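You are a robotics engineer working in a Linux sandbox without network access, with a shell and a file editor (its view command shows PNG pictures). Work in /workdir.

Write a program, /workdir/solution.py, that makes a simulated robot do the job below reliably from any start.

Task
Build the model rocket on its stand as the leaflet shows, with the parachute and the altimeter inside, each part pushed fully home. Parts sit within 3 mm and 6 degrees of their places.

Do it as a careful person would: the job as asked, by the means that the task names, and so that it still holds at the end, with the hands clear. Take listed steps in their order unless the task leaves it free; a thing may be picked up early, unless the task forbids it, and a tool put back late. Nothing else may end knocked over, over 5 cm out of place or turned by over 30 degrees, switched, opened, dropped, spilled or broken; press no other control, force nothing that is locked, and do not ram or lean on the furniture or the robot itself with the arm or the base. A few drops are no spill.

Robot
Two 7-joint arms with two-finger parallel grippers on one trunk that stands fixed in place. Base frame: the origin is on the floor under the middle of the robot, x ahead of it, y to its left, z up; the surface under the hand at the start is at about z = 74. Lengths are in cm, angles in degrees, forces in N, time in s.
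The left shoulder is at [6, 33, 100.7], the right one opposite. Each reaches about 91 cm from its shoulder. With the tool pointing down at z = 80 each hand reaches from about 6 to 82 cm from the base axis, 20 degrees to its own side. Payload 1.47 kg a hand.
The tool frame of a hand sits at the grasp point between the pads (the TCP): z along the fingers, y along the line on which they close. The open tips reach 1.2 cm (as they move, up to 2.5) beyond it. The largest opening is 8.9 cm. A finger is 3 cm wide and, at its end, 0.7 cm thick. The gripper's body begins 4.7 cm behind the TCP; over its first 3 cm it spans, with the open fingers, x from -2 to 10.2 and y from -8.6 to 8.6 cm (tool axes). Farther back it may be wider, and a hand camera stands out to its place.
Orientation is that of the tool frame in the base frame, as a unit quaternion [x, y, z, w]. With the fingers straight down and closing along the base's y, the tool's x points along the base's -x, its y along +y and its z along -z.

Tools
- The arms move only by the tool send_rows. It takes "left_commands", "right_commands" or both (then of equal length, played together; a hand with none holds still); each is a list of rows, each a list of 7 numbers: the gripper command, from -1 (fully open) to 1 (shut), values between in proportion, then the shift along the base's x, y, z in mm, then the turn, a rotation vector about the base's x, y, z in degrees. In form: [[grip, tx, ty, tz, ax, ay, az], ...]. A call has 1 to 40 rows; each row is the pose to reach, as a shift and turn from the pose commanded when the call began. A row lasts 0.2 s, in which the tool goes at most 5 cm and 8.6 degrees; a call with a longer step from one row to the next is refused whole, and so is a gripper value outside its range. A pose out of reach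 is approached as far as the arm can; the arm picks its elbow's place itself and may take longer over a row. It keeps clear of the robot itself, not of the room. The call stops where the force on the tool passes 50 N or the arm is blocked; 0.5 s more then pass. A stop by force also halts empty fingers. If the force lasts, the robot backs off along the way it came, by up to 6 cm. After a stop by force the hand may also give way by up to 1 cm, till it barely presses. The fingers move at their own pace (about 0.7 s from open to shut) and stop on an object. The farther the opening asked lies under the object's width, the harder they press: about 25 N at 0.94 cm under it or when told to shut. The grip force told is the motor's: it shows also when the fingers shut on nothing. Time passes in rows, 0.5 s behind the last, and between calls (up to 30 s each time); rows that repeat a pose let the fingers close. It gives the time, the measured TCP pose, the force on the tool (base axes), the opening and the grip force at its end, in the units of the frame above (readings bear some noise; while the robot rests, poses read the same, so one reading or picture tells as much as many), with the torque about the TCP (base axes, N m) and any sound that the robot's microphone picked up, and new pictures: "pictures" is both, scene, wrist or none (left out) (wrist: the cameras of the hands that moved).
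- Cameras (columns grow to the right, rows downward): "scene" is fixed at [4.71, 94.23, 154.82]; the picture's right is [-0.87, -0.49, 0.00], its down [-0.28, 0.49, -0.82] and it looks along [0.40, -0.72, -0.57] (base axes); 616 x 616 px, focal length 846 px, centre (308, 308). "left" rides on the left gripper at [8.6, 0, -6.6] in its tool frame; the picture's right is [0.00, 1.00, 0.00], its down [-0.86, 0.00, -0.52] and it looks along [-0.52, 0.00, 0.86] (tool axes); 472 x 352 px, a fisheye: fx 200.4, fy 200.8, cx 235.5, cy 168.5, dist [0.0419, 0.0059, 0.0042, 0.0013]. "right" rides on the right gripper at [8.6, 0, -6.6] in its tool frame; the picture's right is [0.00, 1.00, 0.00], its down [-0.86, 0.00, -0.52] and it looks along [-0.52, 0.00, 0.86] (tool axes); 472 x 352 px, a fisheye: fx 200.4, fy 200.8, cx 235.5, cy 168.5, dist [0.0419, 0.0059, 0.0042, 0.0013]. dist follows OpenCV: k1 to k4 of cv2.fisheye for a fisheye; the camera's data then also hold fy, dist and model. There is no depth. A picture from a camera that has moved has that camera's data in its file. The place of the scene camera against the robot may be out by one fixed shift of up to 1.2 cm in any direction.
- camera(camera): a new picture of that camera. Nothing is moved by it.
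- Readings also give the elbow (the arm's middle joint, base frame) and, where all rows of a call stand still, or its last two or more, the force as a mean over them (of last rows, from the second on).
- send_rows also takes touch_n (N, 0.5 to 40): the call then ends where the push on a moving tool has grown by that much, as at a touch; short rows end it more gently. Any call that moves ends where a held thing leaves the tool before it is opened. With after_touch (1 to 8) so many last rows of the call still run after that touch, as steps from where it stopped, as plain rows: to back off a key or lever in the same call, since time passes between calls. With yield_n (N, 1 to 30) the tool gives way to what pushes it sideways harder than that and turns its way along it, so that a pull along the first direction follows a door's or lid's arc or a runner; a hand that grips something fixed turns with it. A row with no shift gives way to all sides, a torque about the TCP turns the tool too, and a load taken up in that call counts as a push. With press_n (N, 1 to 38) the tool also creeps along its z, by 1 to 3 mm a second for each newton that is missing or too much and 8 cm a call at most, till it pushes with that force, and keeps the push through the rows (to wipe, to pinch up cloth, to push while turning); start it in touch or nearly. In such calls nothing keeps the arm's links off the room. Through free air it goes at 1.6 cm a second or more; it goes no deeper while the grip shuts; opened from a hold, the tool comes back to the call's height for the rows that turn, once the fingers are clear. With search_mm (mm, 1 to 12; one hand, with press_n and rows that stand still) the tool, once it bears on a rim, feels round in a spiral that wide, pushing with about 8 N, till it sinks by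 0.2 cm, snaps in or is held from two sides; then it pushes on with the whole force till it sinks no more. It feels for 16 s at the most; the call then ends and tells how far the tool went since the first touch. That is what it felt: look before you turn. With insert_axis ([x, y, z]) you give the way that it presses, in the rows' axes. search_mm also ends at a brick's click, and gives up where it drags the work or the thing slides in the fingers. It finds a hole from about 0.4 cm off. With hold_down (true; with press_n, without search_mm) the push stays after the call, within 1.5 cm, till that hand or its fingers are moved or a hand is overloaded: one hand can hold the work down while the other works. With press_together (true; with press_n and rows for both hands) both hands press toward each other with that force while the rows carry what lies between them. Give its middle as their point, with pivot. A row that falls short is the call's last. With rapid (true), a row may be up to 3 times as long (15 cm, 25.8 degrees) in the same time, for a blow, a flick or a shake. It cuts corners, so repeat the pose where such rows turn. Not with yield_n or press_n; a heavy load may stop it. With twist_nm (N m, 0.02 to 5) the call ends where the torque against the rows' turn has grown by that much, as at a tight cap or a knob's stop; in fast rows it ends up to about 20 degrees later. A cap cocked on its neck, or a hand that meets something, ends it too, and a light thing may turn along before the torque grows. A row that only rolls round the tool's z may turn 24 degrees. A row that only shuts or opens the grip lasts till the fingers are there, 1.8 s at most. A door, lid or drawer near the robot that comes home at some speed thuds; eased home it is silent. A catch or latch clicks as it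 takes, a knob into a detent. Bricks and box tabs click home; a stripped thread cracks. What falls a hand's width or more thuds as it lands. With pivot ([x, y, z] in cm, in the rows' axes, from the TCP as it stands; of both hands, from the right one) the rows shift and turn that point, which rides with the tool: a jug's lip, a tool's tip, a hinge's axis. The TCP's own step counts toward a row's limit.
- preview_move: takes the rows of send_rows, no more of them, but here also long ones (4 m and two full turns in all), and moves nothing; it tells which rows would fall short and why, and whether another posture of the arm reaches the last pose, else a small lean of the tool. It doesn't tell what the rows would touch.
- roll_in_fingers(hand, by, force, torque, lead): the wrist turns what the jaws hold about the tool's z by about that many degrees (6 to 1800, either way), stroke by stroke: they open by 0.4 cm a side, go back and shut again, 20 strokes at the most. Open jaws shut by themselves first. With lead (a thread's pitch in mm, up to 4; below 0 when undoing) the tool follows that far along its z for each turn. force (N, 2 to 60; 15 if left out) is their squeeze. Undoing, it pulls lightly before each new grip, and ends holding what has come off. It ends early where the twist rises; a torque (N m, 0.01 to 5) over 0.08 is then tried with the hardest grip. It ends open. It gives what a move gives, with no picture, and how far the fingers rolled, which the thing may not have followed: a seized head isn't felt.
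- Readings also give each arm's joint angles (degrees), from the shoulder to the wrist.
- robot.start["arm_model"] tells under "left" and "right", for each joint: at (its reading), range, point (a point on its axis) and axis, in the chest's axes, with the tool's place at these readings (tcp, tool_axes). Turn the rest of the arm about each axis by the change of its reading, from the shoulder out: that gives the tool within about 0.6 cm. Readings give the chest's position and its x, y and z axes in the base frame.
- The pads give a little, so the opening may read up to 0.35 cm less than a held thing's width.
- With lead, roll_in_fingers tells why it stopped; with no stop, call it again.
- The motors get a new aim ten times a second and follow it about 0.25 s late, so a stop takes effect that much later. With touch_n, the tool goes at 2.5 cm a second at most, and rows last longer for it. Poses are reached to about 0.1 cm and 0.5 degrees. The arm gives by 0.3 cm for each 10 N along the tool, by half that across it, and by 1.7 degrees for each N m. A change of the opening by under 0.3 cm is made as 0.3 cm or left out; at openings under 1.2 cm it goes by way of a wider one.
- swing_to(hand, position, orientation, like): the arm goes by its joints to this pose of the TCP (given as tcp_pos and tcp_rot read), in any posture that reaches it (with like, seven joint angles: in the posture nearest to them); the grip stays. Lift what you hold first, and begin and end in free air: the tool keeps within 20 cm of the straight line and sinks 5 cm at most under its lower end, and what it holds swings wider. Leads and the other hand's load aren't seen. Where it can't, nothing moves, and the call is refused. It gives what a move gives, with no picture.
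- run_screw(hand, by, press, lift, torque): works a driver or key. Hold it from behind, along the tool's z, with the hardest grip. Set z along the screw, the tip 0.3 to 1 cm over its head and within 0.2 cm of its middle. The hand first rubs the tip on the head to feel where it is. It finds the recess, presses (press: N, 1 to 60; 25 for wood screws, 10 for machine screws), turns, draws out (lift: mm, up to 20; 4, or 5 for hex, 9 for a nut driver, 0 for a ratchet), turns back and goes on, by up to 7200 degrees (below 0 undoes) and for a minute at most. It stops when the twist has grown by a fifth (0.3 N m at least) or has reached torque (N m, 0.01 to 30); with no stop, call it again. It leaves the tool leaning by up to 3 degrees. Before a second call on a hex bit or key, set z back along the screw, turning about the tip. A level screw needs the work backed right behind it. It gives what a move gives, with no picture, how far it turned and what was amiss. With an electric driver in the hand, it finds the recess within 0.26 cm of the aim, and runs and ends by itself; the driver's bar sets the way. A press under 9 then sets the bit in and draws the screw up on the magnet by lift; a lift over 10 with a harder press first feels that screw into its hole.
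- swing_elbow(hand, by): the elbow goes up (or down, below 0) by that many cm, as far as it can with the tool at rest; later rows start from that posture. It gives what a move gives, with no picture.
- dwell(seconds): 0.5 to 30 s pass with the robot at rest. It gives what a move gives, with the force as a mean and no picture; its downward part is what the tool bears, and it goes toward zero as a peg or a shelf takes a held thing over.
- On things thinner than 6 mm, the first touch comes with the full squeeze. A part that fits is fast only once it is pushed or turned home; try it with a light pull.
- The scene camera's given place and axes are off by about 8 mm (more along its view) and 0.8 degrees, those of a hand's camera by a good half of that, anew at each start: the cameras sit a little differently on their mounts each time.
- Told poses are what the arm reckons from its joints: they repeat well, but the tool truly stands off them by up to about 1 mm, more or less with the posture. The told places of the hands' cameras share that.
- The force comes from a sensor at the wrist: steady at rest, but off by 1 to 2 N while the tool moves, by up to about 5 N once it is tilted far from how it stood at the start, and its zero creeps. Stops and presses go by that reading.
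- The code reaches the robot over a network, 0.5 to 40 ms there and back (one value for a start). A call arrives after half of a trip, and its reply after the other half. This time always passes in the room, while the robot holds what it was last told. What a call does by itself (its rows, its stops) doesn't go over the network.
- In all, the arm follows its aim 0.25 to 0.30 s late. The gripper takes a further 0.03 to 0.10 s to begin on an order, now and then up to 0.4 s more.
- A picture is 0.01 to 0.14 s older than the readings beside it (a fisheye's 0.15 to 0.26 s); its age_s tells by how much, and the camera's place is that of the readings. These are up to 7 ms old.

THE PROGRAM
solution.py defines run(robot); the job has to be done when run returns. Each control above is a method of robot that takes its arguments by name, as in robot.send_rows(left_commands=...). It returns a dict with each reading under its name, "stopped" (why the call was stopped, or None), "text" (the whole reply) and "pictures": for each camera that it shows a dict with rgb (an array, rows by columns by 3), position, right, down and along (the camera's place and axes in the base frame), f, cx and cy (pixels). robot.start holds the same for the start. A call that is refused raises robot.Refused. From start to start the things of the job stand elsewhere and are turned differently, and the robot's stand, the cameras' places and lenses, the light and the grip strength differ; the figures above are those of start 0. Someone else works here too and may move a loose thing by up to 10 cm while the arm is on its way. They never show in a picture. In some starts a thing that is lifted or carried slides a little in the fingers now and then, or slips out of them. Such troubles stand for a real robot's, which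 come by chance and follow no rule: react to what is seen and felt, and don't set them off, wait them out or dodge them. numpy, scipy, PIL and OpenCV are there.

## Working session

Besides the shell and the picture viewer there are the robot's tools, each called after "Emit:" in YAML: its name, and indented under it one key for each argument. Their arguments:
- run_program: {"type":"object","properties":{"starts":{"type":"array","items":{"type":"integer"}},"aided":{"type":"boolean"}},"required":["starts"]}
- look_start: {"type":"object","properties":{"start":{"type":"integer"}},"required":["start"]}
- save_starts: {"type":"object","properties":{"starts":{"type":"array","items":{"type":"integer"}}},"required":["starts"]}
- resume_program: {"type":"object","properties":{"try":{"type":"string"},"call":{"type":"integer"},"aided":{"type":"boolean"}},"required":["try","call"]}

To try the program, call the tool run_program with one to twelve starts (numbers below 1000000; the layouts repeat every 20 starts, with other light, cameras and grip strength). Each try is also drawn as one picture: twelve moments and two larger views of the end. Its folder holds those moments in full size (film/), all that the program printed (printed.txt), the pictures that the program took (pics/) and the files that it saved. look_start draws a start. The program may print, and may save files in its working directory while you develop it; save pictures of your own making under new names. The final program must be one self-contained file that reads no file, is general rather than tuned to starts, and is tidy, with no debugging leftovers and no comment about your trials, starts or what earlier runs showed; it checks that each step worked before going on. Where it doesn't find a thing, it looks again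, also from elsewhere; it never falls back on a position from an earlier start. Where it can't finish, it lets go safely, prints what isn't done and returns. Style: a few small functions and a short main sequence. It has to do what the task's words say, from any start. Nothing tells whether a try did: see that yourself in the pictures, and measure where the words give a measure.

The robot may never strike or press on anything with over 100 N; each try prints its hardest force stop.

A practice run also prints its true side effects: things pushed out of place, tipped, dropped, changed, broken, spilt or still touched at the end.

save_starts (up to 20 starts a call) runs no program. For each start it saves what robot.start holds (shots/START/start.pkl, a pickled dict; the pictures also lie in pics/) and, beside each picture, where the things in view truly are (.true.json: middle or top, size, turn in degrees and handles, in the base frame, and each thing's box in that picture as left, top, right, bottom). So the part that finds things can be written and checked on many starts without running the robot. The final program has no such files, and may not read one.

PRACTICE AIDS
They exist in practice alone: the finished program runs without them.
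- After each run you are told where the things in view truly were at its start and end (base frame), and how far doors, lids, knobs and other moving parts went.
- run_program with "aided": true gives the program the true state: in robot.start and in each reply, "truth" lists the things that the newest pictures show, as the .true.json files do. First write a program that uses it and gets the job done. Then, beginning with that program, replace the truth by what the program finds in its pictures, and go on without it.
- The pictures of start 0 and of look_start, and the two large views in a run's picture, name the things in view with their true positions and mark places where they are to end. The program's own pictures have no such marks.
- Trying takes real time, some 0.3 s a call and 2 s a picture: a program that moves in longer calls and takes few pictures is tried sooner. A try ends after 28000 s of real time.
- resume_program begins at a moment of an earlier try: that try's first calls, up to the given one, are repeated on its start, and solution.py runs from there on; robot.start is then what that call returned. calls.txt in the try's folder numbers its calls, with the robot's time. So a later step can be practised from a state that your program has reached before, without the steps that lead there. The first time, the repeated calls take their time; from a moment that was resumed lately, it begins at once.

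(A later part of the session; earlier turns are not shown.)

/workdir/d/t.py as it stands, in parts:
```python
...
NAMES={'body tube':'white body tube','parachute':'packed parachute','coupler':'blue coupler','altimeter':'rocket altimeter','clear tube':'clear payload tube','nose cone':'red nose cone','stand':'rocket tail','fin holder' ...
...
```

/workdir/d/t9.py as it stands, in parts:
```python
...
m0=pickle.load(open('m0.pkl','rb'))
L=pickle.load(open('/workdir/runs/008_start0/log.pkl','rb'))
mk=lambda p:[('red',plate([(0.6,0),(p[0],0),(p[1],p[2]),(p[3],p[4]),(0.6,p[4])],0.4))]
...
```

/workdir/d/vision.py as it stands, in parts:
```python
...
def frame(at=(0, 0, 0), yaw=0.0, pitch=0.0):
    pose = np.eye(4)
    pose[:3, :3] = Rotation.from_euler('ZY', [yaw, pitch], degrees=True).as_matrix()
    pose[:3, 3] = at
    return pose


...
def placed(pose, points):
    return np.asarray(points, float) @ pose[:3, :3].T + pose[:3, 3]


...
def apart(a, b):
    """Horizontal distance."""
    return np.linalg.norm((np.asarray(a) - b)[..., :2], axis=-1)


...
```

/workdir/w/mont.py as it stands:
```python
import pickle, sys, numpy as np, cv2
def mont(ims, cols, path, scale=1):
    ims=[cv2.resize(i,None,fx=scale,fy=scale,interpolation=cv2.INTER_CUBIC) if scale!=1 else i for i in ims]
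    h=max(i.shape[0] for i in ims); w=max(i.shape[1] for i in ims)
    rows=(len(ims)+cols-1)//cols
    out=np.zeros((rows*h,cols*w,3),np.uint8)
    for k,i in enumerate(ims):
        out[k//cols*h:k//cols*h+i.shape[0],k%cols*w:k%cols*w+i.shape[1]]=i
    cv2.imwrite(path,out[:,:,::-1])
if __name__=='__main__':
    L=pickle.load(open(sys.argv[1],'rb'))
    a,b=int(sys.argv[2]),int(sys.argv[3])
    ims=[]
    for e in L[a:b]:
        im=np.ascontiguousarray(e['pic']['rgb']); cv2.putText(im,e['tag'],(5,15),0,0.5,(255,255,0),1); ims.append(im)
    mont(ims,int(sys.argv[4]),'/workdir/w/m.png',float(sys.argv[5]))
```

```bash
cd /workdir; cat d/things.py; cat d/t.py; cat d/t10.py; cat w/base.py; cat solution.py
```

```text
# ---------------------------------------------------------------- the things

@dataclass(eq=False)
class Thing:
    name: str
    pieces: list                # convex pieces: (colour inside the outline, corner points), foot at the origin
    width: float = 0.0          # between the fingers
    hold: tuple = (0, 0, 0)     # where the TCP goes, in the thing's frame
    seat: float = 0.0           # its foot's height over the bench in the rocket
    mouth: float = 0.0          # the height at which its foot enters
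    push: float = 12.0
    attitudes: list = field(default_factory=lambda: [frame()])
    free: list = field(default_factory=lambda: [X, Y])
    grid: float = 0.5
    enough: float = 0.3         # the share of its outline that must be seen
    pose: np.ndarray = None

    @property
    def height(self):
        return max(piece.corners[:, 2].max() for piece in self.pieces)


def stand():
    return Thing('stand', [Piece('lit wood', turned((4.6, 1.0)))], grid=1.0)


def tail_pieces():
    slot = plate([(1.85, 1.2), (2.49, 1.2), (2.49, 6.8), (1.85, 6.8)], 1.29)
    return stand().pieces + [Piece('dark', turned((0.9, 8.8)))] + [Piece('grey', placed(frame(yaw=a), slot)) for a in (0, 120, 240)]


def holder():
    return Thing('fin holder', [Piece('lit wood', plate([(-4, 0.8), (0, 0.8), (4, 0.8)], 14))], grid=1.0,
                 attitudes=[frame(yaw=a) for a in range(0, 180, 15)], free=[X, Y, YAW])


def fin(number):
    blade = plate([(0.1, 0), (5.8, 0), (5.8, 1.7), (0.8, 5), (0.1, 5)], 0.4)
    root = plate([(0, 0), (0.3, 0), (0.3, 5), (0, 5)], 0.8)
    return Thing(f'fin {number}', [Piece('red', blade), Piece('red', root)], 0.4, (2.6, 0, 3.76), 1.7, 6.8, 6.0)


def round_parts():
    """In the leaflet's order."""
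    stripes = [Piece('red', turned((2.16, z), (2.16, z + 0.7))) for z in (1.35, 6.93)]
    ogive = turned((2.15, 1.25), (2.13, 3.2), (2.0, 4.2), (1.69, 5.2), (1.17, 6.2), (0.64, 7.0), (0.05, 7.75))
    return [
        Thing('body tube', [Piece('white', turned((2.16, 0), (2.16, 9))), Piece('dark', turned((1.93, 9)))] + stripes,
              4.3, (0, 0, 7.9), 6.8, 8.8),
        Thing('parachute', [Piece('orange', turned((1.58, 0), (1.58, 4.75)))], 3.2, (0, 0, 5.8), 8.8, 15.8),
        Thing('coupler', [Piece('blue', turned((1.72, 0), (1.92, 0.4), (1.92, 3.1), (1.8, 3.47))),
                          Piece('blue', turned((2.15, 1.2), (2.15, 2.4))), Piece('dark', turned((1.17, 3.47)))],
              4.3, (0, 0, 3.7), 14.6, 15.8),
        Thing('altimeter', [Piece('green', turned((1.09, 0), (1.09, 2.68))), Piece('dark', turned((1.09, 2.68), (1.09, 3.24)))],
              2.2, (0, 0, 4.1), 17.0, 18.1, 6.0),
        Thing('clear tube', [Piece('clear', turned((2.14, 0), (2.14, 5.6)))], 4.3, (0, 0, 4.9), 17.0, 18.1),
        Thing('nose cone', [Piece('red', ogive), Piece('red', turned((1.72, 0), (1.92, 0.4), (1.92, 1.25)))],
              4.3, (0, 0, 3.75), 21.35, 22.6),
    ]
import sys,pickle,glob,time
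sys.path.insert(0,'/workdir/w')
import os
for _f in ('vision','things','arms','job'):
    if os.path.exists(f'/workdir/d/{_f}.py'): exec(compile(open(f'/workdir/d/{_f}.py').read(),_f+'.py','exec'))
from mont import mont
np.set_printoptions(precision=2,suppress=True,linewidth=200)
NAMES={'body tube':'white body tube','parachute':'packed parachute','coupler':'blue coupler','altimeter':'rocket altimeter','clear tube':'clear payload tube','nose cone':'red nose cone','stand':'rocket tail','fin holder':'fin holder'}
def draw(view,pieces,pose,half=60,scale=4,reach=2):
    c=view.project(placed(pose,np.concatenate([p.corners for p in pieces]))); c=(c.min(0)+c.max(0))/2
    M=np.array([[scale,0,scale*(half-c[0])],[0,scale,scale*(half-c[1])]],float)
    im=cv2.warpAffine(view.picture['rgb'],M,(int(2*half*scale),)*2,flags=cv2.INTER_CUBIC)
    pts,pix,n,ok=edges(view,pieces,pose,reach)
    for q,e,o in zip(view.project(placed(pose,pts)),pix,ok):
        cv2.circle(im,tuple(np.round(M@[*q,1]).astype(int)),1,(0,255,0) if o and np.linalg.norm(q-e)<1 else (255,0,255),-1)
    return im
from t import *
import t as TT
M=pickle.load(open('mounts.pkl','rb'))
C=[]
_fit=TT.fit
def f2(*a,**k):
    r=_fit(*a,**k); C.append(r); return r
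TT.fit=f2
for f in sorted({k[0] for k in M}):
    L=pickle.load(open(f,'rb')); T={t['name']:t for e in L for t in e['truth']}
    S=[e for e in L if e['tag']=='survey']; S=[S[i] for i in (0,2,3,5)]
    V=[View(e['pic'],M[f,e['side']][0]) for e in S]; V0=[View(e['pic'],np.zeros(6)) for e in S]
    o=[];t0=time.time()
    for th in [stand(),holder()]+round_parts():
        C.clear(); c=np.array(T[NAMES[th.name]]['centre'])
        P=locate(V0 if th.name=='stand' else V,th,[45,0],48)
        good=[q for p,q in C if apart(p[:3,3],c)<1.5]; bad=[q for p,q in C if apart(p[:3,3],c)>=1.5]
        o.append('%s %s %.2f/%.2f'%(th.name[:5],'NONE' if P is None else '%.1f'%apart(P[:3,3],c),max(good,default=0),max(bad,default=0)))
    print(f[14:27],' | '.join(o),round(time.time()-t0))
    o=[]
    for th in round_parts():
        e=[e for e in L if e['tag']=='look '+NAMES[th.name]][0]; C.clear(); c=np.array(T[NAMES[th.name]]['centre'])
        P=locate([View(e['pic'],M[f,e['side']][0])],th,c+[3,3,0],14)
        good=[q for p,q in C if apart(p[:3,3],c)<1.5]; bad=[q for p,q in C if apart(p[:3,3],c)>=1.5]
        o.append('%s %s %.2f/%.2f'%(th.name[:5],'NONE' if P is None else '%.1f'%apart(P[:3,3],c),max(good,default=0),max(bad,default=0)))
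    print('      close',' | '.join(o))
import pickle, time
import numpy as np, cv2
from scipy.spatial.transform import Rotation as Rot
DOWN = Rot.from_quat([0, 1, 0, 0])
def down(yaw=0, pitch=0):
    return Rot.from_euler('z', yaw, degrees=True) * Rot.from_euler('y', pitch, degrees=True) * DOWN
def U(a): return np.array([np.cos(np.radians(a)),np.sin(np.radians(a)),0])
LOG=[]
def out(*a):
    with open('out.txt','a') as f: print(*a,file=f)
class Arm:
    def __init__(s, robot, side, yaw=0):
        s.robot, s.side, s.grip = robot, side, -1.0
        s.read(robot.start); s.aim=s.pos.copy(); s.arot=s.rot; s.yaw=yaw
        if s.r[side+'_finger_gap']<8.5: s.grip=1.0
    def read(s, r):
        s.r = r
        s.pos = np.array(r[s.side+'_tcp_pos']); s.rot = Rot.from_quat(r[s.side+'_tcp_rot'])
        return r
    def rows(s, rows, **kw):
        r = s.robot.send_rows(**{s.side+'_commands': [[float(v) for v in x] for x in rows]}, **kw)
        s.read(r)
        s.aim=s.aim+np.array(rows[-1][1:4])/10; s.arot=Rot.from_rotvec(rows[-1][4:],degrees=True)*s.arot
        extra=[l for l in r['text'].split('\n') if not l.startswith(('left','right','chest','time_s'))]
        if r['stopped'] or extra: out('   >>', r['stopped'], extra)
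        if r['stopped'] or 'press_n' in kw: s.aim=s.pos.copy(); s.arot=s.rot
        elif np.linalg.norm(r[s.side+'_wrist_force'])<2: s.aim+=0.4*(s.pos-s.aim)
        return r
    def go(s, pos=None, yaw=None, gap=None, step=4.0, hold=3, pitch=0, **kw):
        if gap is not None: s.grip = 1-2*gap/8.88
        if yaw is not None and abs(yaw-s.yaw)>150: s.go(None,(yaw+s.yaw)/2,hold=0)
        if yaw is not None: s.yaw=yaw
        d = (np.array(pos, float) - s.aim) if pos is not None else np.zeros(3)
        w = (down(s.yaw,pitch) * s.arot.inv()).as_rotvec(degrees=True)
        n = max(1, int(np.ceil(max(np.linalg.norm(d)/step, np.linalg.norm(w)/8))))
        rows = [[s.grip, *(d*10*k/n), *(w*k/n)] for k in range(1, n+1)]
        rows += [rows[-1]]*hold
        return s.rows(rows, **kw)
    def snap(s, tag, cam=None):
        r = s.robot.camera(camera=cam or s.side)
        p = r['pictures'][cam or s.side]
        LOG.append(dict(tag=tag, pic=p, pos=s.pos.copy(), quat=s.rot.as_quat(), side=s.side, truth=r.get('truth')))
        pickle.dump(LOG, open('log.pkl','wb'))
        return p
    def say(s, tag=''):
        r=s.r; k=s.side
        out(tag, 't',r['time_s'], s.pos, np.round((s.rot*down(s.yaw).inv()).as_euler('xyz',degrees=True),1), 'F',r[k+'_wrist_force'],'M',r[k+'_moment'],'gap',r[k+'_finger_gap'],r[k+'_gripper_force'])
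import pickle, time
import numpy as np, cv2
from scipy.spatial.transform import Rotation as Rot
DOWN = Rot.from_quat([0, 1, 0, 0])
def down(yaw=0, pitch=0):
    return Rot.from_euler('z', yaw, degrees=True) * Rot.from_euler('y', pitch, degrees=True) * DOWN
def U(a): return np.array([np.cos(np.radians(a)),np.sin(np.radians(a)),0])
LOG=[]
def out(*a):
    with open('out.txt','a') as f: print(*a,file=f)
class Arm:
    def __init__(s, robot, side, yaw=0):
        s.robot, s.side, s.grip = robot, side, -1.0
        s.read(robot.start); s.aim=s.pos.copy(); s.arot=s.rot; s.yaw=yaw
        if s.r[side+'_finger_gap']<8.5: s.grip=1.0
    def read(s, r):
        s.r = r
        s.pos = np.array(r[s.side+'_tcp_pos']); s.rot = Rot.from_quat(r[s.side+'_tcp_rot'])
        return r
    def rows(s, rows, **kw):
        r = s.robot.send_rows(**{s.side+'_commands': [[float(v) for v in x] for x in rows]}, **kw)
        s.read(r)
        s.aim=s.aim+np.array(rows[-1][1:4])/10; s.arot=Rot.from_rotvec(rows[-1][4:],degrees=True)*s.arot
        extra=[l for l in r['text'].split('\n') if not l.startswith(('left','right','chest','time_s'))]
        if r['stopped'] or extra: out('   >>', r['stopped'], extra)
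        if r['stopped'] or 'press_n' in kw: s.aim=s.pos.copy(); s.arot=s.rot
        elif np.linalg.norm(r[s.side+'_wrist_force'])<2: s.aim+=0.4*(s.pos-s.aim)
        return r
    def go(s, pos=None, yaw=None, gap=None, step=4.0, hold=3, pitch=0, **kw):
        if gap is not None: s.grip = 1-2*gap/8.88
        if yaw is not None and abs(yaw-s.yaw)>150: s.go(None,(yaw+s.yaw)/2,hold=0)
        if yaw is not None: s.yaw=yaw
        d = (np.array(pos, float) - s.aim) if pos is not None else np.zeros(3)
        w = (down(s.yaw,pitch) * s.arot.inv()).as_rotvec(degrees=True)
        n = max(1, int(np.ceil(max(np.linalg.norm(d)/step, np.linalg.norm(w)/8))))
        rows = [[s.grip, *(d*10*k/n), *(w*k/n)] for k in range(1, n+1)]
        rows += [rows[-1]]*hold
        return s.rows(rows, **kw)
    def snap(s, tag, cam=None):
        r = s.robot.camera(camera=cam or s.side)
        p = r['pictures'][cam or s.side]
        LOG.append(dict(tag=tag, pic=p, pos=s.pos.copy(), quat=s.rot.as_quat(), side=s.side, truth=r.get('truth')))
        pickle.dump(LOG, open('log.pkl','wb'))
        return p
    def say(s, tag=''):
        r=s.r; k=s.side
        out(tag, 't',r['time_s'], s.pos, np.round((s.rot*down(s.yaw).inv()).as_euler('xyz',degrees=True),1), 'F',r[k+'_wrist_force'],'M',r[k+'_moment'],'gap',r[k+'_finger_gap'],r[k+'_gripper_force'])
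def run(robot):
    def show(t,r): out(t,[l[:230] for l in r['text'].split('\n') if not any(k in l for k in ('force','moment','gap','chest','elbow','time_s')) and not l.startswith('right' if side=='left' else 'left')])
    A={}
    for side,sg in (('right',-1),('left',1)):
        try: r=robot.swing_to(hand=side,position=[44,sg*40,116],orientation=down(sg*60).as_quat().tolist(),like=[-10,10,0,100,0,90,-125])
        except robot.Refused as e: out('refused',e); continue
        show('swing',r)
        a=A[side]=Arm(robot,side,sg*60); a.read(r); a.aim=a.pos.copy(); a.arot=a.rot
    tail=np.array([42.85,-16,0]) 
    side='left'; a=A[side]
    show('high',a.go(tail+[0,0,110],180))
    for d,yaw in ((0,180),(120,300),(240,60),(120,-60)):
        a.go(tail+4.5*U(d)+[0,0,110],180,hold=0)
        if abs(yaw-180)>150: a.go(None,60)
        a.go(tail+4.5*U(d)+[0,0,100],yaw); 
        show('prev',robot.preview_move(left_commands=[[1,0,0,-205,0,0,0]]))
        show('low %d'%yaw,a.go(tail+4.5*U(d)+[0,0,88],yaw,gap=0.4))
    a.go([*a.aim[:2],110],60); show('park',a.go([44,40,116],60,gap=8.8))
    for side,sg in (('right',-1),('left',1)):
        a=A[side]
        for p in ([24,sg*34],[24,sg*2],[24,sg*18],[69,sg*34],[66,0]):
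            for yaw in (0,60,120,180,240,300):
                w=sg*yaw-a.yaw; d=(np.array([*p,100])-a.aim)*10
                r=robot.preview_move(**{side+'_commands':[[0,*(d/2),0,0,w/2],[0,*d,0,0,w],[0,*(d-[0,0,225]),0,0,w]]})
                out(side,p,yaw,r['text'][:200])
```

View /workdir/start0/pics/000_scene.png

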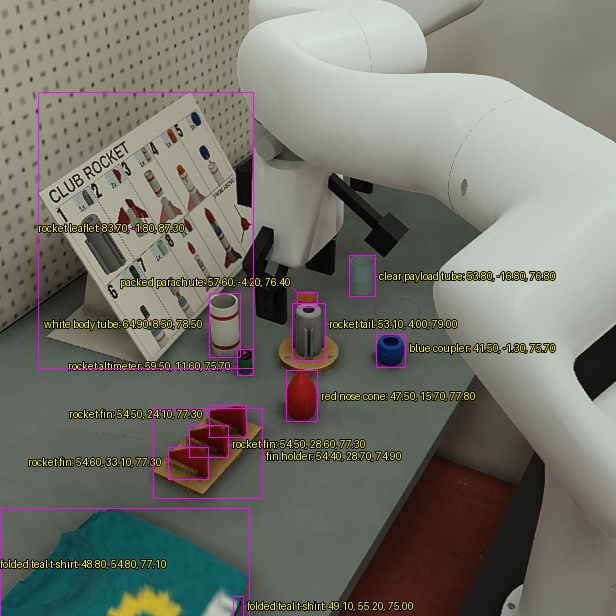

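```bash
cd /workdir; cat w/mont.py; ls runs/007_start0 runs/008_start0; cat runs/007_start0/out.txt | cut -c1-200 | head -70; python3 -c "
import pickle
A=pickle.load(open('w/all.pkl','rb'))
print(A[0])
"
```

```text
import pickle, sys, numpy as np, cv2
def mont(ims, cols, path, scale=1):
    ims=[cv2.resize(i,None,fx=scale,fy=scale,interpolation=cv2.INTER_CUBIC) if scale!=1 else i for i in ims]
    h=max(i.shape[0] for i in ims); w=max(i.shape[1] for i in ims)
    rows=(len(ims)+cols-1)//cols
    out=np.zeros((rows*h,cols*w,3),np.uint8)
    for k,i in enumerate(ims):
        out[k//cols*h:k//cols*h+i.shape[0],k%cols*w:k%cols*w+i.shape[1]]=i
    cv2.imwrite(path,out[:,:,::-1])
if __name__=='__main__':
    L=pickle.load(open(sys.argv[1],'rb'))
    a,b=int(sys.argv[2]),int(sys.argv[3])
    ims=[]
    for e in L[a:b]:
        im=np.ascontiguousarray(e['pic']['rgb']); cv2.putText(im,e['tag'],(5,15),0,0.5,(255,255,0),1); ims.append(im)
    mont(ims,int(sys.argv[4]),'/workdir/w/m.png',float(sys.argv[5]))
runs/007_start0:
calls.txt
film
film.png
log.pkl
out.txt
pics
printed.txt
solution.py

runs/008_start0:
calls.txt
film
film.png
log.pkl
out.txt
pics
printed.txt
solution.py
at fin t 16.9 [53.99 23.98 78.54] [ 0.   0.1 -0.2] F [0.0, 0.1, 0.0] M [-0.01, 0.01, 0.0] gap 2.35 0.0
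shut t 18.6 [53.99 23.98 78.54] [ 0.   0.1 -0.2] F [-0.1, -0.2, -0.2] M [-0.02, -0.02, -0.01] gap 0.4 22.5
lift t 20.8 [54.08 23.99 80.54] [ 0.   0.1 -0.2] F [0.1, 0.3, -0.4] M [-0.04, 0.02, 0.0] gap 0.4 23.2
above t 28.5 [57.21  4.   84.85] [ 0.1 -0.   0.1] F [0.1, 0.1, -0.1] M [-0.02, 0.02, 0.0] gap 0.4 22.9
in t 31.5 [57.21  4.03 83.8 ] [ 0.1 -0.   0.1] F [-0.2, 0.0, 0.0] M [-0.01, -0.04, 0.0] gap 0.4 22.7
z79.0 t 33.4 [57.23  4.01 82.74] [ 0.1 -0.   0.1] F [0.0, 0.1, 0.1] M [-0.03, -0.01, -0.01] gap 0.4 22.7
z78.0 t 35.1 [57.25  3.99 81.69] [ 0.1 -0.   0.1] F [-0.2, 0.1, 0.0] M [-0.03, -0.03, 0.0] gap 0.4 22.7
z77.0 t 36.8 [57.22  3.95 80.75] [ 0.1 -0.   0.1] F [-0.1, 0.2, 0.0] M [-0.03, -0.01, 0.0] gap 0.4 22.5
z76.0 t 38.6 [57.19  4.01 79.81] [ 0.1 -0.   0.1] F [-0.1, -0.1, 0.0] M [0.01, -0.02, 0.0] gap 0.4 23.1
z75.5 t 39.9 [57.26  3.97 79.51] [0.1 0.1 0.1] F [-1.2, 0.5, 5.1] M [0.04, 0.18, -0.02] gap 0.4 22.9
pressed t 42.4 [57.3   3.92 79.46] [-0.1 -0.2 -0.1] F [-12.0, 5.4, 25.1] M [0.13, 0.25, -0.14] gap 0.4 23.2
open t 44.2 [57.18  4.   77.98] [ 0.5  0.2 -0.1] F [-0.2, 0.1, -0.1] M [-0.02, -0.02, 0.0] gap 1.6 0.0
at fin t 55.2 [54.11 28.51 78.47] [ 0.2  0.1 -0.1] F [-0.1, 0.1, 0.1] M [-0.03, 0.0, 0.0] gap 2.39 0.1
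shut t 57.0 [54.11 28.51 78.47] [ 0.2  0.1 -0.1] F [0.0, 0.2, 0.1] M [-0.03, 0.01, 0.0] gap 0.4 22.8
lift t 59.1 [54.17 28.45 80.47] [ 0.2  0.1 -0.1] F [0.0, -0.1, -0.5] M [0.01, 0.01, 0.0] gap 0.4 22.7
above t 68.9 [50.38  7.91 84.84] [-0.5 -0.1  0.1] F [0.0, 0.1, -0.2] M [-0.03, 0.0, 0.01] gap 0.4 22.7
in t 71.8 [50.4   7.92 83.78] [-0.6 -0.1  0.1] F [0.0, 0.0, -0.2] M [-0.01, 0.0, 0.0] gap 0.4 22.1
z79.0 t 73.8 [50.36  7.95 82.77] [-0.6 -0.1  0.1] F [0.1, 0.0, 0.0] M [-0.01, 0.02, 0.0] gap 0.4 22.4
z78.0 t 75.7 [50.4   7.9  81.77] [-0.6 -0.1  0.1] F [-0.2, 0.0, -0.1] M [0.0, -0.02, 0.0] gap 0.4 22.3
z77.0 t 77.6 [50.41  7.93 80.75] [-0.6 -0.1  0.1] F [-0.2, -0.1, -0.2] M [0.02, -0.02, 0.0] gap 0.4 23.0
z76.0 t 79.3 [50.37  7.89 79.77] [-0.6 -0.1  0.1] F [-0.3, -0.1, 0.1] M [0.0, -0.05, 0.0] gap 0.4 22.2
z75.5 t 80.7 [50.42  7.86 79.43] [-0.4 -0.2 -0. ] F [-0.4, -0.4, 3.4] M [-0.08, -0.03, -0.01] gap 0.4 22.8
pressed t 83.2 [50.57  7.87 79.26] [-0.5 -0.2 -0.3] F [-9.0, 5.4, 24.7] M [0.07, 0.16, -0.16] gap 0.4 22.6
open t 85.4 [50.37  7.94 77.93] [0.3 0.3 0.3] F [0.0, -0.1, 0.1] M [0.02, 0.01, 0.0] gap 1.6 0.1
at fin t 98.2 [54.19 33.01 78.41] [ 0.1 -0.3  0.4] F [-0.2, -0.3, -0.1] M [0.05, -0.03, 0.0] gap 2.39 0.0
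shut t 100.0 [54.19 33.01 78.41] [ 0.1 -0.3  0.4] F [-0.1, -0.4, -0.1] M [0.06, -0.01, 0.0] gap 0.4 22.4
lift t 102.1 [54.23 33.02 80.56] [ 0.1 -0.3  0.4] F [-0.3, 0.0, -0.3] M [0.0, -0.04, -0.01] gap 0.4 22.6
above t 111.7 [5.038e+01 8.000e-02 8.482e+01] [-0.2  0.1  0.4] F [0.0, 0.1, 0.0] M [-0.02, 0.0, 0.0] gap 0.4 22.7
in t 114.7 [5.042e+01 4.000e-02 8.373e+01] [-0.2  0.1  0.4] F [0.0, 0.0, 0.0] M [0.01, -0.01, 0.0] gap 0.4 22.9
z79.0 t 116.4 [5.036e+01 3.000e-02 8.279e+01] [-0.2  0.1  0.4] F [0.0, 0.0, -0.1] M [0.02, -0.02, 0.0] gap 0.4 22.9
z78.0 t 118.3 [5.037e+01 8.000e-02 8.176e+01] [-0.2  0.1  0.4] F [-0.3, 0.0, -0.3] M [0.01, -0.05, 0.0] gap 0.4 23.1
z77.0 t 120.1 [5.043e+01 3.000e-02 8.076e+01] [-0.2  0.1  0.4] F [0.0, 0.1, -0.1] M [0.0, -0.01, 0.0] gap 0.4 22.7
z76.0 t 121.8 [5.039e+01 3.000e-02 7.978e+01] [-0.3  0.1  0.4] F [-0.4, 0.0, -0.3] M [0.0, -0.05, 0.0] gap 0.4 22.3
z75.5 t 123.1 [5.042e+01 3.000e-02 7.939e+01] [-0.3  0.1  0.4] F [-0.4, 0.2, 1.7] M [0.01, -0.06, 0.0] gap 0.4 22.2
pressed t 125.6 [5.066e+01 1.000e-02 7.929e+01] [-0.4 -0.2  1. ] F [-7.8, 7.2, 25.7] M [0.25, 0.14, 0.29] gap 0.4 23.0
open t 127.8 [5.038e+01 1.000e-02 7.786e+01] [-0.   0.5 -0.7] F [-0.2, 0.1, 0.1] M [-0.01, -0.03, -0.01] gap 1.6 0.0
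({'white body tube': {'name': 'white body tube', 'centre': [64.9, 8.5, 78.5], 'size': [4.3, 4.3, 9.0], 'yaw': 90.0, 'tilt': 0, 'foot_top_z': [74.0, 83.0], 'box': [278, 178, 308, 221]}, 'packed parachute': {'name': 'packed parachute', 'centre': [57.6, -4.2, 76.4], 'size': [3.3, 3.3, 4.8], 'yaw': -96.0, 'tilt': 0, 'foot_top_z': [74.0, 78.8], 'box': [225, 151, 242, 176]}, 'blue coupler': {'name': 'blue coupler', 'centre': [41.5, -1.3, 75.7], 'size': [4.3, 4.3, 3.5], 'yaw': 0.0, 'tilt': 0, 'foot_top_z': [74.0, 77.5], 'box': [237, 66, 262, 92]}, 'rocket altimeter': {'name': 'rocket altimeter', 'centre': [59.5, 11.6, 75.7], 'size': [2.2, 2.2, 3.4], 'yaw': 178.0, 'tilt': 0, 'foot_top_z': [74.0, 77.4], 'box': [301, 161, 314, 178]}, 'clear payload tube': {'name': 'clear payload tube', 'centre': [53.8, -16.8, 76.8], 'size': [4.3, 4.3, 5.6], 'yaw': -74.0, 'tilt': 0, 'foot_top_z': [74.0, 79.6], 'box': [152, 132, 181, 165]}, 'red nose cone': {'name': 'red nose cone', 'centre': [47.5, 15.7, 77.8], 'size': [4.3, 4.3, 7.7], 'yaw': -16.0, 'tilt': 0, 'foot_top_z': [74.0, 81.7], 'box': [324, 104, 354, 132]}, 'rocket tail': {'name': 'rocket tail', 'centre': [53.1, 4.0, 79.0], 'size': [4.9, 4.4, 7.6], 'yaw': -90.0, 'tilt': 0, 'foot_top_z': [75.2, 82.8], 'box': [263, 129, 295, 166]}, 'fin holder': {'name': 'fin holder', 'centre': [54.4, 28.7, 74.9], 'size': [14.0, 8.0, 1.8], 'yaw': -91.0, 'tilt': 0, 'foot_top_z': [74.0, 75.8], 'box': [344, 128, 403, 164]}, 'folded teal t-shirt': {'name': 'folded teal t-shirt', 'centre': [49.1, 55.2, 75.0], 'size': [21.5, 24.4, 2.1], 'yaw': -91.0, 'tilt': 0, 'foot_top_z': [73.8, 76.2], 'box': [406, 74, 461, 170]}, 'rocket leaflet': {'name': 'rocket leaflet', 'centre': [83.7, -1.8, 87.3], 'size': [42.0, 19.3, 26.5], 'yaw': -85.0, 'tilt': 0, 'foot_top_z': [74.0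, 100.5], 'box': [148, 206, 347, 308]}}, [{'name': 'rocket fin', 'centre': [54.6, 33.1, 77.3], 'size': [5.8, 0.8, 5.0], 'yaw': -1.0, 'tilt': 0, 'foot_top_z': [74.8, 79.7], 'box': [387, 138, 408, 164]}, {'name': 'rocket fin', 'centre': [54.5, 28.6, 77.3], 'size': [5.8, 0.8, 5.0], 'yaw': -1.0, 'tilt': 0, 'foot_top_z': [74.8, 79.7], 'box': [372, 136, 394, 164]}, {'name': 'rocket fin', 'centre': [54.5, 24.1, 77.3], 'size': [5.8, 0.8, 5.0], 'yaw': -1.0, 'tilt': 0, 'foot_top_z': [74.8, 79.7], 'box': [357, 135, 378, 163]}])
```

```bash
cd /workdir; python3 -c "
import pickle
for f in ('007','008'):
    L=pickle.load(open(f'runs/{f}_start0/log.pkl','rb')); print([(i,e['tag']) for i,e in enumerate(L)])
"; sed -n '/^def run/,$p' runs/007_start0/solution.py;  sed -n '/^def run/,$p' runs/008_start0/solution.py; python3 w/mont.py runs/007_start0/log.pkl 0 12 3 1
```

```text
[(0, 'over'), (1, 'at'), (2, 'shut'), (3, 'lift'), (4, 'hover'), (5, 'hover2'), (6, 'above'), (7, 'scene'), (8, 'home'), (9, 'left'), (10, 'over'), (11, 'at'), (12, 'shut'), (13, 'lift'), (14, 'hover'), (15, 'hover2'), (16, 'above'), (17, 'scene'), (18, 'home'), (19, 'left'), (20, 'over'), (21, 'at'), (22, 'shut'), (23, 'lift'), (24, 'hover'), (25, 'hover2'), (26, 'above'), (27, 'scene'), (28, 'home'), (29, 'left'), (30, 'side'), (31, 'scene')]
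[(0, 'at'), (1, 'shut'), (2, 'hover'), (3, 'above'), (4, 'home'), (5, 'left'), (6, 'at'), (7, 'shut'), (8, 'hover'), (9, 'above'), (10, 'home'), (11, 'left'), (12, 'at'), (13, 'shut'), (14, 'hover'), (15, 'above'), (16, 'home'), (17, 'left'), (18, 'at'), (19, 'shut'), (20, 'hover'), (21, 'above'), (22, 'home'), (23, 'left'), (24, 'at'), (25, 'shut'), (26, 'hover'), (27, 'above'), (28, 'home'), (29, 'left'), (30, 'at'), (31, 'shut'), (32, 'hover'), (33, 'above'), (34, 'home'), (35, 'left'), (36, 'side'), (37, 'side'), (38, 'scene')]
def run(robot):
    L=Arm(robot,'left'); R=Arm(robot,'right')
    R.go([52,-22,105]); R.go([54,-24,86],yaw=0); 
    tail=np.array([52.66,3.99,0]); fy=-1.2
    for k,(az,yaw) in enumerate(((0,180),(120,300),(240,60))):
        root=np.array([51.53,28.55,74.8])+(k-1)*4.5*U(fy+90)
        g=root+2.6*U(fy)+[0,0,1.3+2.46]
        L.go([*L.aim[:2],96]); L.go([*g[:2],96],180+fy,gap=2.4); L.go(g+[0,0,5]); L.snap('over'); L.go(g,step=1); L.say('at fin'); L.snap('at')
        L.go(gap=0); L.say('shut'); L.snap('shut')
        L.go(g+[0,0,2],step=0.5);  L.say('lift'); L.snap('lift'); L.go([*g[:2],92])
        p=tail+(1.945+2.6)*U(az)
        L.go(p+[0,0,92],yaw); L.snap('hover'); L.go(p+[0,0,83.2+3.76]); L.snap('hover2'); L.go(p+[0,0,81.1+3.76],step=0.5); L.say('above'); L.snap('above'); L.snap('scene','scene')
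        L.go(p+[0,0,80.0+3.76],step=0.1,touch_n=4,hold=1); L.say('in')
        if L.r['stopped']:
            L.rows([[1,0,0,0,0,0,0]]*2,press_n=10,search_mm=2); L.say('searched')
        for z in (79,78,77,76,75.5):
            L.go([*L.aim[:2],z+3.76],step=0.2,touch_n=15,hold=1); L.say('z%.1f'%z)
            if L.r['stopped']: break
        L.rows([[1,0,0,0,0,0,0]]*10,press_n=25); L.say('pressed'); L.snap('home')
        L.go(gap=1.6); L.say('open'); L.go(L.aim+[0,0,8],step=1); L.snap('left')
    L.go([*L.aim[:2],100]); L.go([40,35,105],0)
    R.snap('side'); R.snap('scene','scene')
def run(robot):
    L=Arm(robot,'left'); R=Arm(robot,'right')
    R.go([40,-30,108])
    ax={'left':np.array([52.66,3.99,0]),'right':np.array([52.88,4.04,0])}
    # name, xy, arm, yaw, width, tip height, mouth z, expected seat
    for name,xy,A,yaw,w,th,mouth,seat in [('tube',[64.9,8.5],L,20,4.3,6.0,82.8,80.8),('chute',[57.6,-4.2],R,-150,3.3,3.3,89.8,86.8),('coupler',[41.5,-1.3],R,0,4.3,1.3,89.8,88.8),
            ('alti',[59.5,11.6],L,210,2.2,2.0,92.3,90.8),('clear',[53.8,-16.8],R,0,4.3,2.6,92.3,91.3),('nose',[47.5,15.7],L,100,4.3,1.4,96.9,95.9)]:
        O=R if A is L else L
        O.go([38,32*(1 if O is L else -1),108],yaw=0)
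        a=ax[A.side]; g=np.array([*xy,74+th+tip(w)])+a-[52.85,4,0]; off=th+tip(w)
        A.go([*A.aim[:2],108]); A.go([*g[:2],108],yaw,gap=w+2.5); A.go(g+[0,0,8]); A.go(g,step=1.5,touch_n=8); A.say('at '+name); A.snap('at')
        A.go(gap=0); A.say('shut'); A.snap('shut')
        A.go(g+[0,0,2],step=0.5); A.go([*g[:2],mouth+3+off]); A.go(a+[0,0,mouth+3+off],0 if A is R else 20); A.snap('hover')
        A.go(a+[0,0,mouth+0.3+off],step=0.5); A.say('above'); A.snap('above')
        f0=np.array(A.r[A.side+'_wrist_force'])
        for k in range(40):
            f=np.array(A.r[A.side+'_wrist_force'])-f0
            if f[2]>32 or (name in('chute','alti') and (f[2]>6 or A.pos[2]-off<seat-0.2)): break
            A.rows([[A.grip,*np.clip(f[:2]*0.25,-2,2),-2,0,0,0]]*3)
            out('  z %.2f cmd %.2f'%(A.pos[2]-off,A.aim[2]-off),np.round((A.pos-a)[:2],2),np.round((A.aim-a)[:2],2),A.r[A.side+'_wrist_force'],A.r[A.side+'_moment'])
        A.snap('home')
        A.go([*a[:2],A.pos[2]],step=0.3); A.say('unloaded')
        A.go(gap=w+1.5); A.say('open'); A.go(A.aim+[0,0,8],step=1); A.snap('left')
    L.go([40,35,110],0)
    R.go([53,-12,98],-270); R.snap('side');R.go([53,-12,88],-270); R.snap('side'); R.snap('scene','scene')
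```

View /workdir/w/m.png

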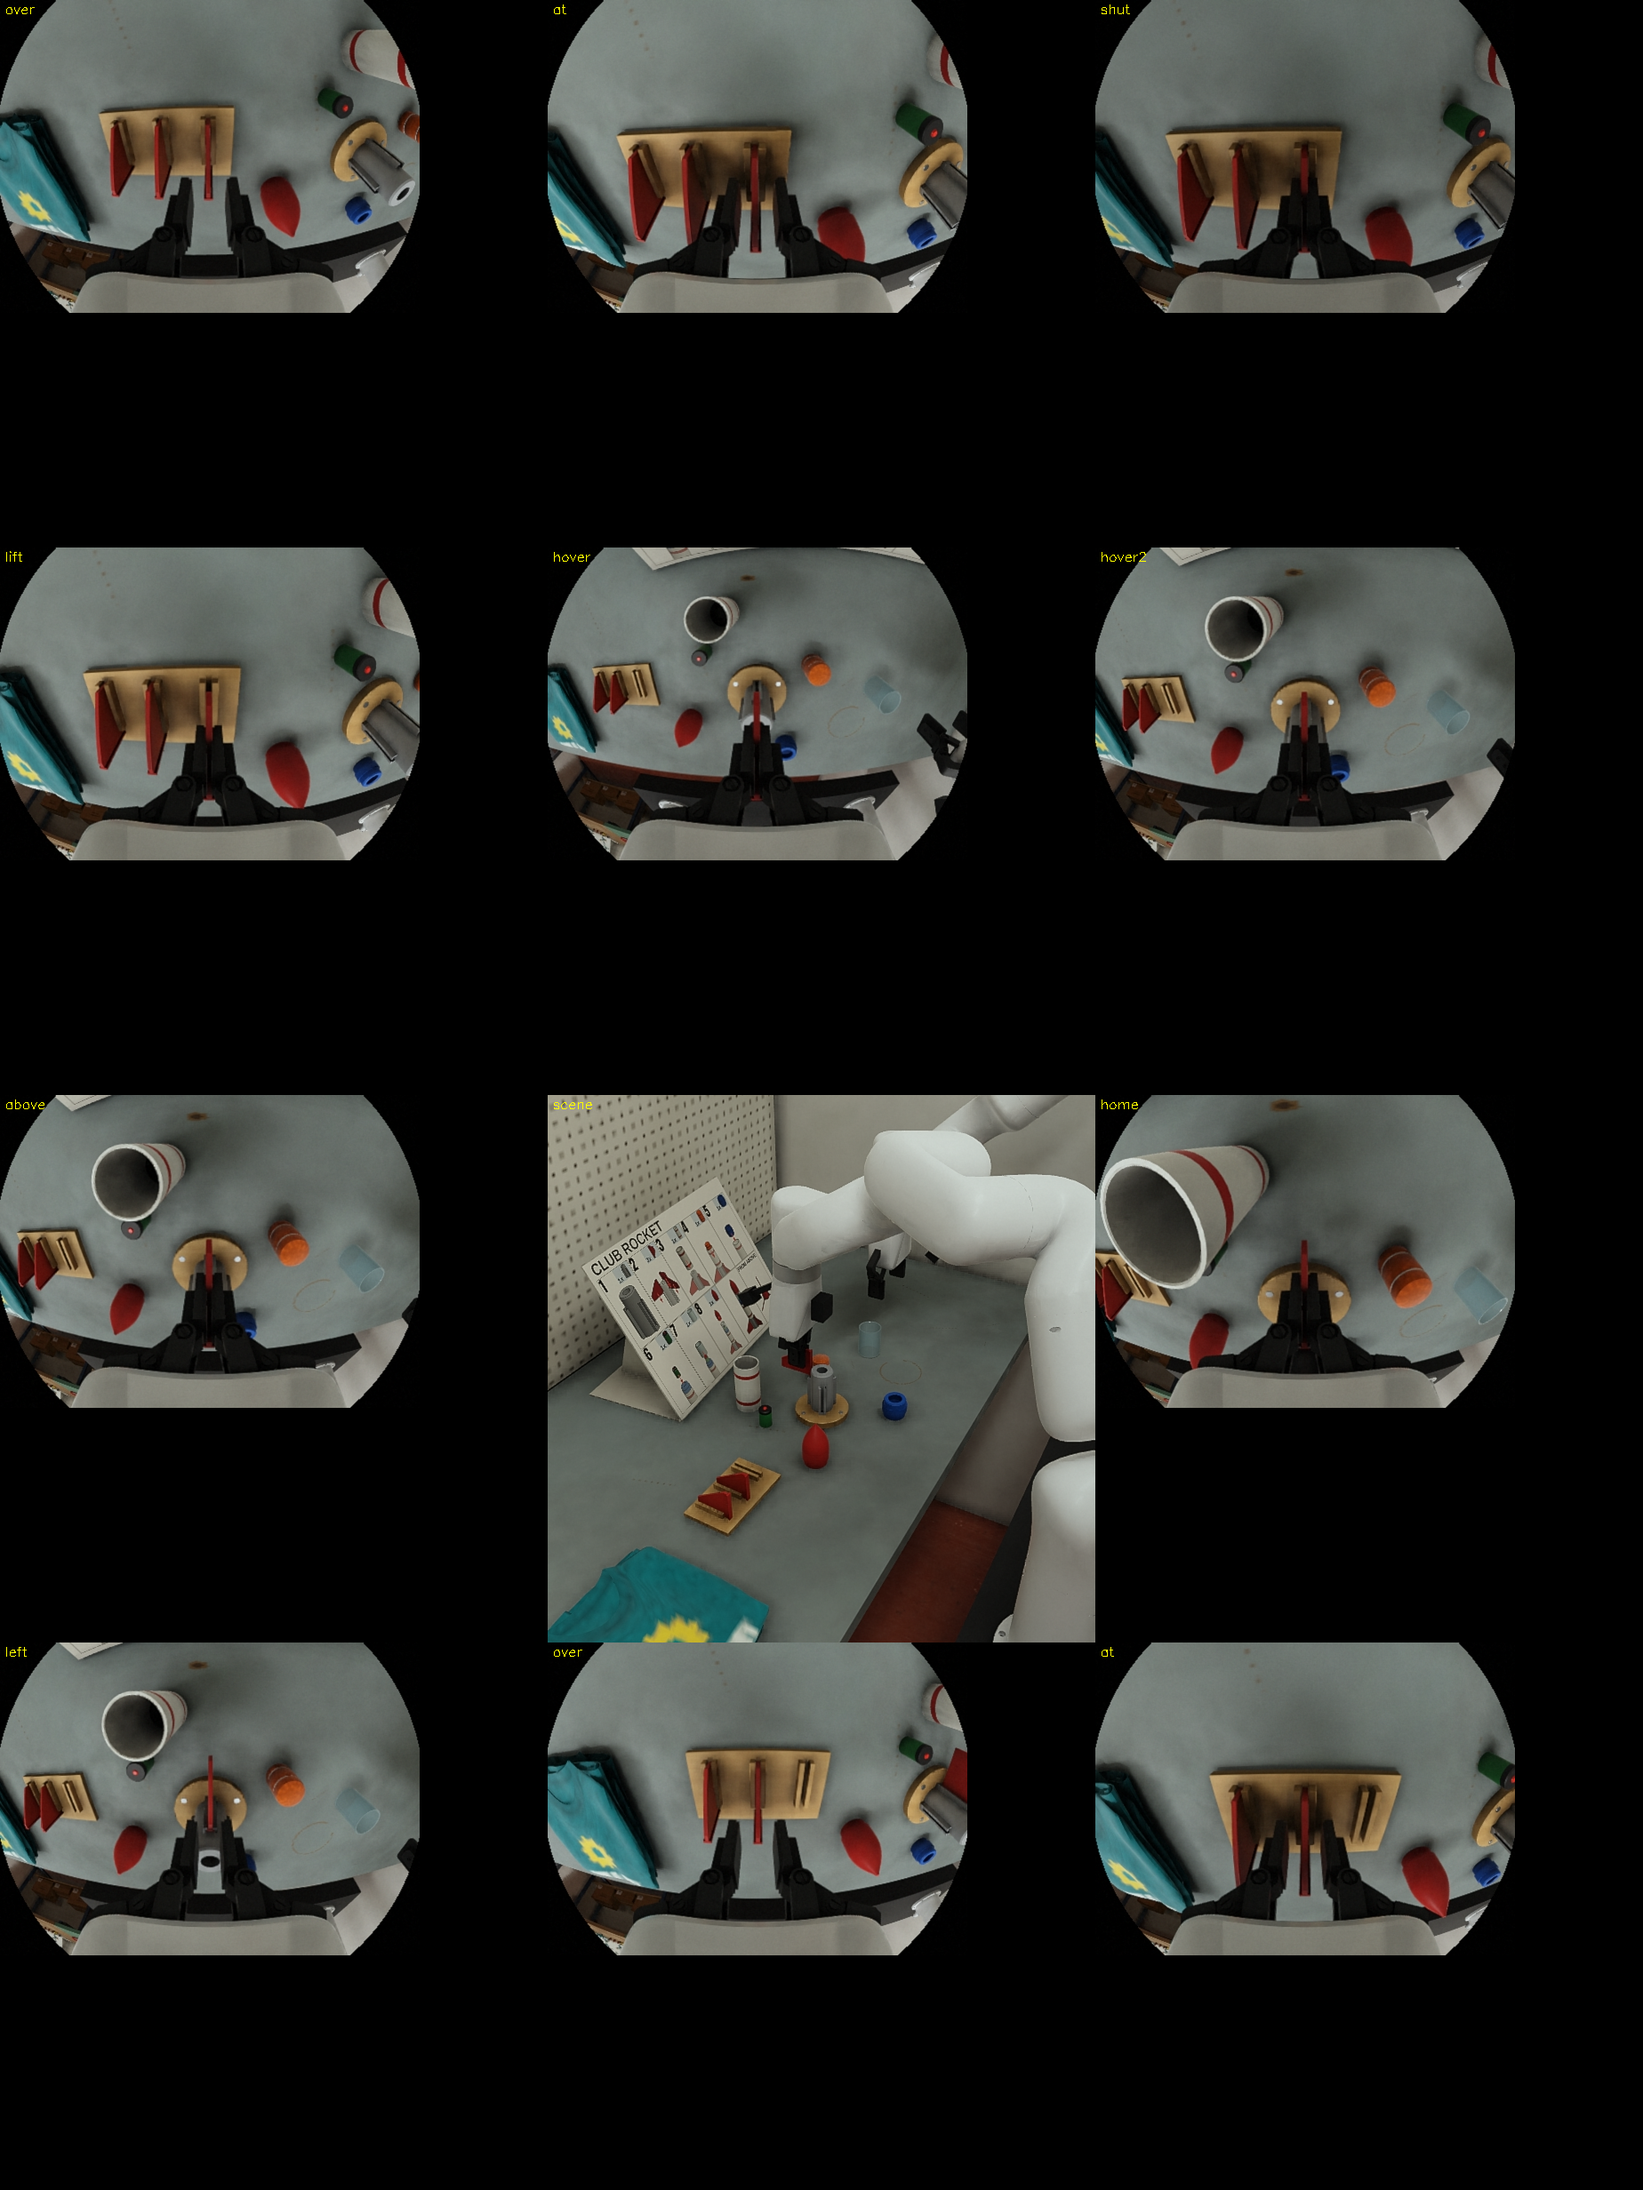

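```bash
cd /workdir; cat > d/t11.py <<'E'
from t import *
A=pickle.load(open('/workdir/w/all.pkl','rb'))
task=set(NAMES.values())
for s,(T,F) in sorted(A.items()):
    ax=np.array(T['rocket tail']['centre'])-[0.25,0,0]
    o=[]
    for n in list(NAMES)[:6]:
        if NAMES[n] not in T: o.append(n[:4]+'?'); continue
        c=np.array(T[NAMES[n]]['centre']); d=c-ax
        if apart(c,ax)<13: o.append('%s %.1f@%d'%(n[:4],apart(c,ax),np.degrees(np.arctan2(d[1],d[0]))))
    q=[]
    for n,t in T.items():
        if n in task: continue
        P=np.linalg.inv(frame(t['centre'],t['yaw']))
        ds=[np.linalg.norm(np.maximum(abs(placed(P,T[m]['centre'])[:2])-np.array(t['size'][:2])/2,0)) for m in task if m in T]
        if min(ds)<16: q.append('%s h%.0f d%.1f'%(n[-14:],t['foot_top_z'][1]-74,min(ds)))
    print(s,o,q)
E
cd d; python3 t11.py
```

```text
0 ['body 12.9@20', 'para 9.5@-59', 'coup 12.5@-154', 'alti 10.1@48', 'nose 12.9@114'] ['d teal t-shirt h2 d15.7', 'rocket leaflet h26 d8.2']
1 ['coup 10.1@-88'] ['rocket leaflet h26 d3.4']
2 [] ['d teal t-shirt h2 d12.0']
3 ['coup 12.2@-48'] ['rocket leaflet h26 d6.9']
4 ['alti 7.6@-39', 'clea 12.4@175'] ['rocket leaflet h26 d6.0']
5 ['coup 12.0@84', 'alti 6.8@-139'] []
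6 ['body 9.9@-101', 'para 10.2@-7'] ['d teal t-shirt h2 d7.8', 'rocket leaflet h26 d6.1']
7 ['para 11.8@175', 'coup 7.4@-19'] ['d teal t-shirt h2 d8.9', 'rocket leaflet h26 d11.0']
8 ['alti 8.9@57'] ['rocket leaflet h26 d7.3']
9 ['body 10.5@-158'] ['rocket leaflet h26 d6.7', 'd teal t-shirt h2 d10.4']
10 ['body 11.4@61', 'para 10.9@-61', 'alti 7.4@5'] ['d teal t-shirt h2 d10.1', 'rocket leaflet h26 d11.7']
11 ['alti 7.5@8'] ['d teal t-shirt h2 d14.0']
12 ['body 13.0@-53', 'alti 13.0@47', 'clea 9.2@173'] ['rocket leaflet h26 d10.3']
13 ['para 6.7@-171', 'alti 9.0@101', 'clea 9.8@-54'] []
14 ['body 11.4@178', 'para 12.0@74', 'clea 9.8@-22'] []
15 ['body 11.3@26', 'coup 8.5@-76'] ['d teal t-shirt h2 d7.4', 'rocket leaflet h26 d6.7']
16 ['para 12.8@-114', 'alti 10.0@52', 'clea 8.0@-10'] ['rocket leaflet h26 d7.6']
17 ['body 12.4@-104', 'para 8.5@27', 'clea 12.6@-49'] ['rocket leaflet h26 d8.3']
18 ['body 10.2@-91'] ['d teal t-shirt h2 d13.6', 'rocket leaflet h26 d8.8']
19 ['para 11.2@52', 'alti 10.4@130'] ['rocket leaflet h26 d15.6']
```

```bash
cd /workdir; cat > d/t12.py <<'E'
from t import *
L=pickle.load(open('/workdir/runs/008_start0/log.pkl','rb'))
ims=[]
for k in (0,12,18,24,30):
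    for j in (0,2,3,4,5):
        e=L[k+j]; im=np.ascontiguousarray(e['pic']['rgb'][120:340,126:346]); im=cv2.resize(im,None,fx=1.4,fy=1.4,interpolation=cv2.INTER_CUBIC); cv2.putText(im,e['tag'],(5,15),0,0.5,(255,255,0),1); ims.append(im)
mont(ims,5,'/workdir/w/m.png')
E
cd d; python3 t12.py
```

```text
(no output)
```

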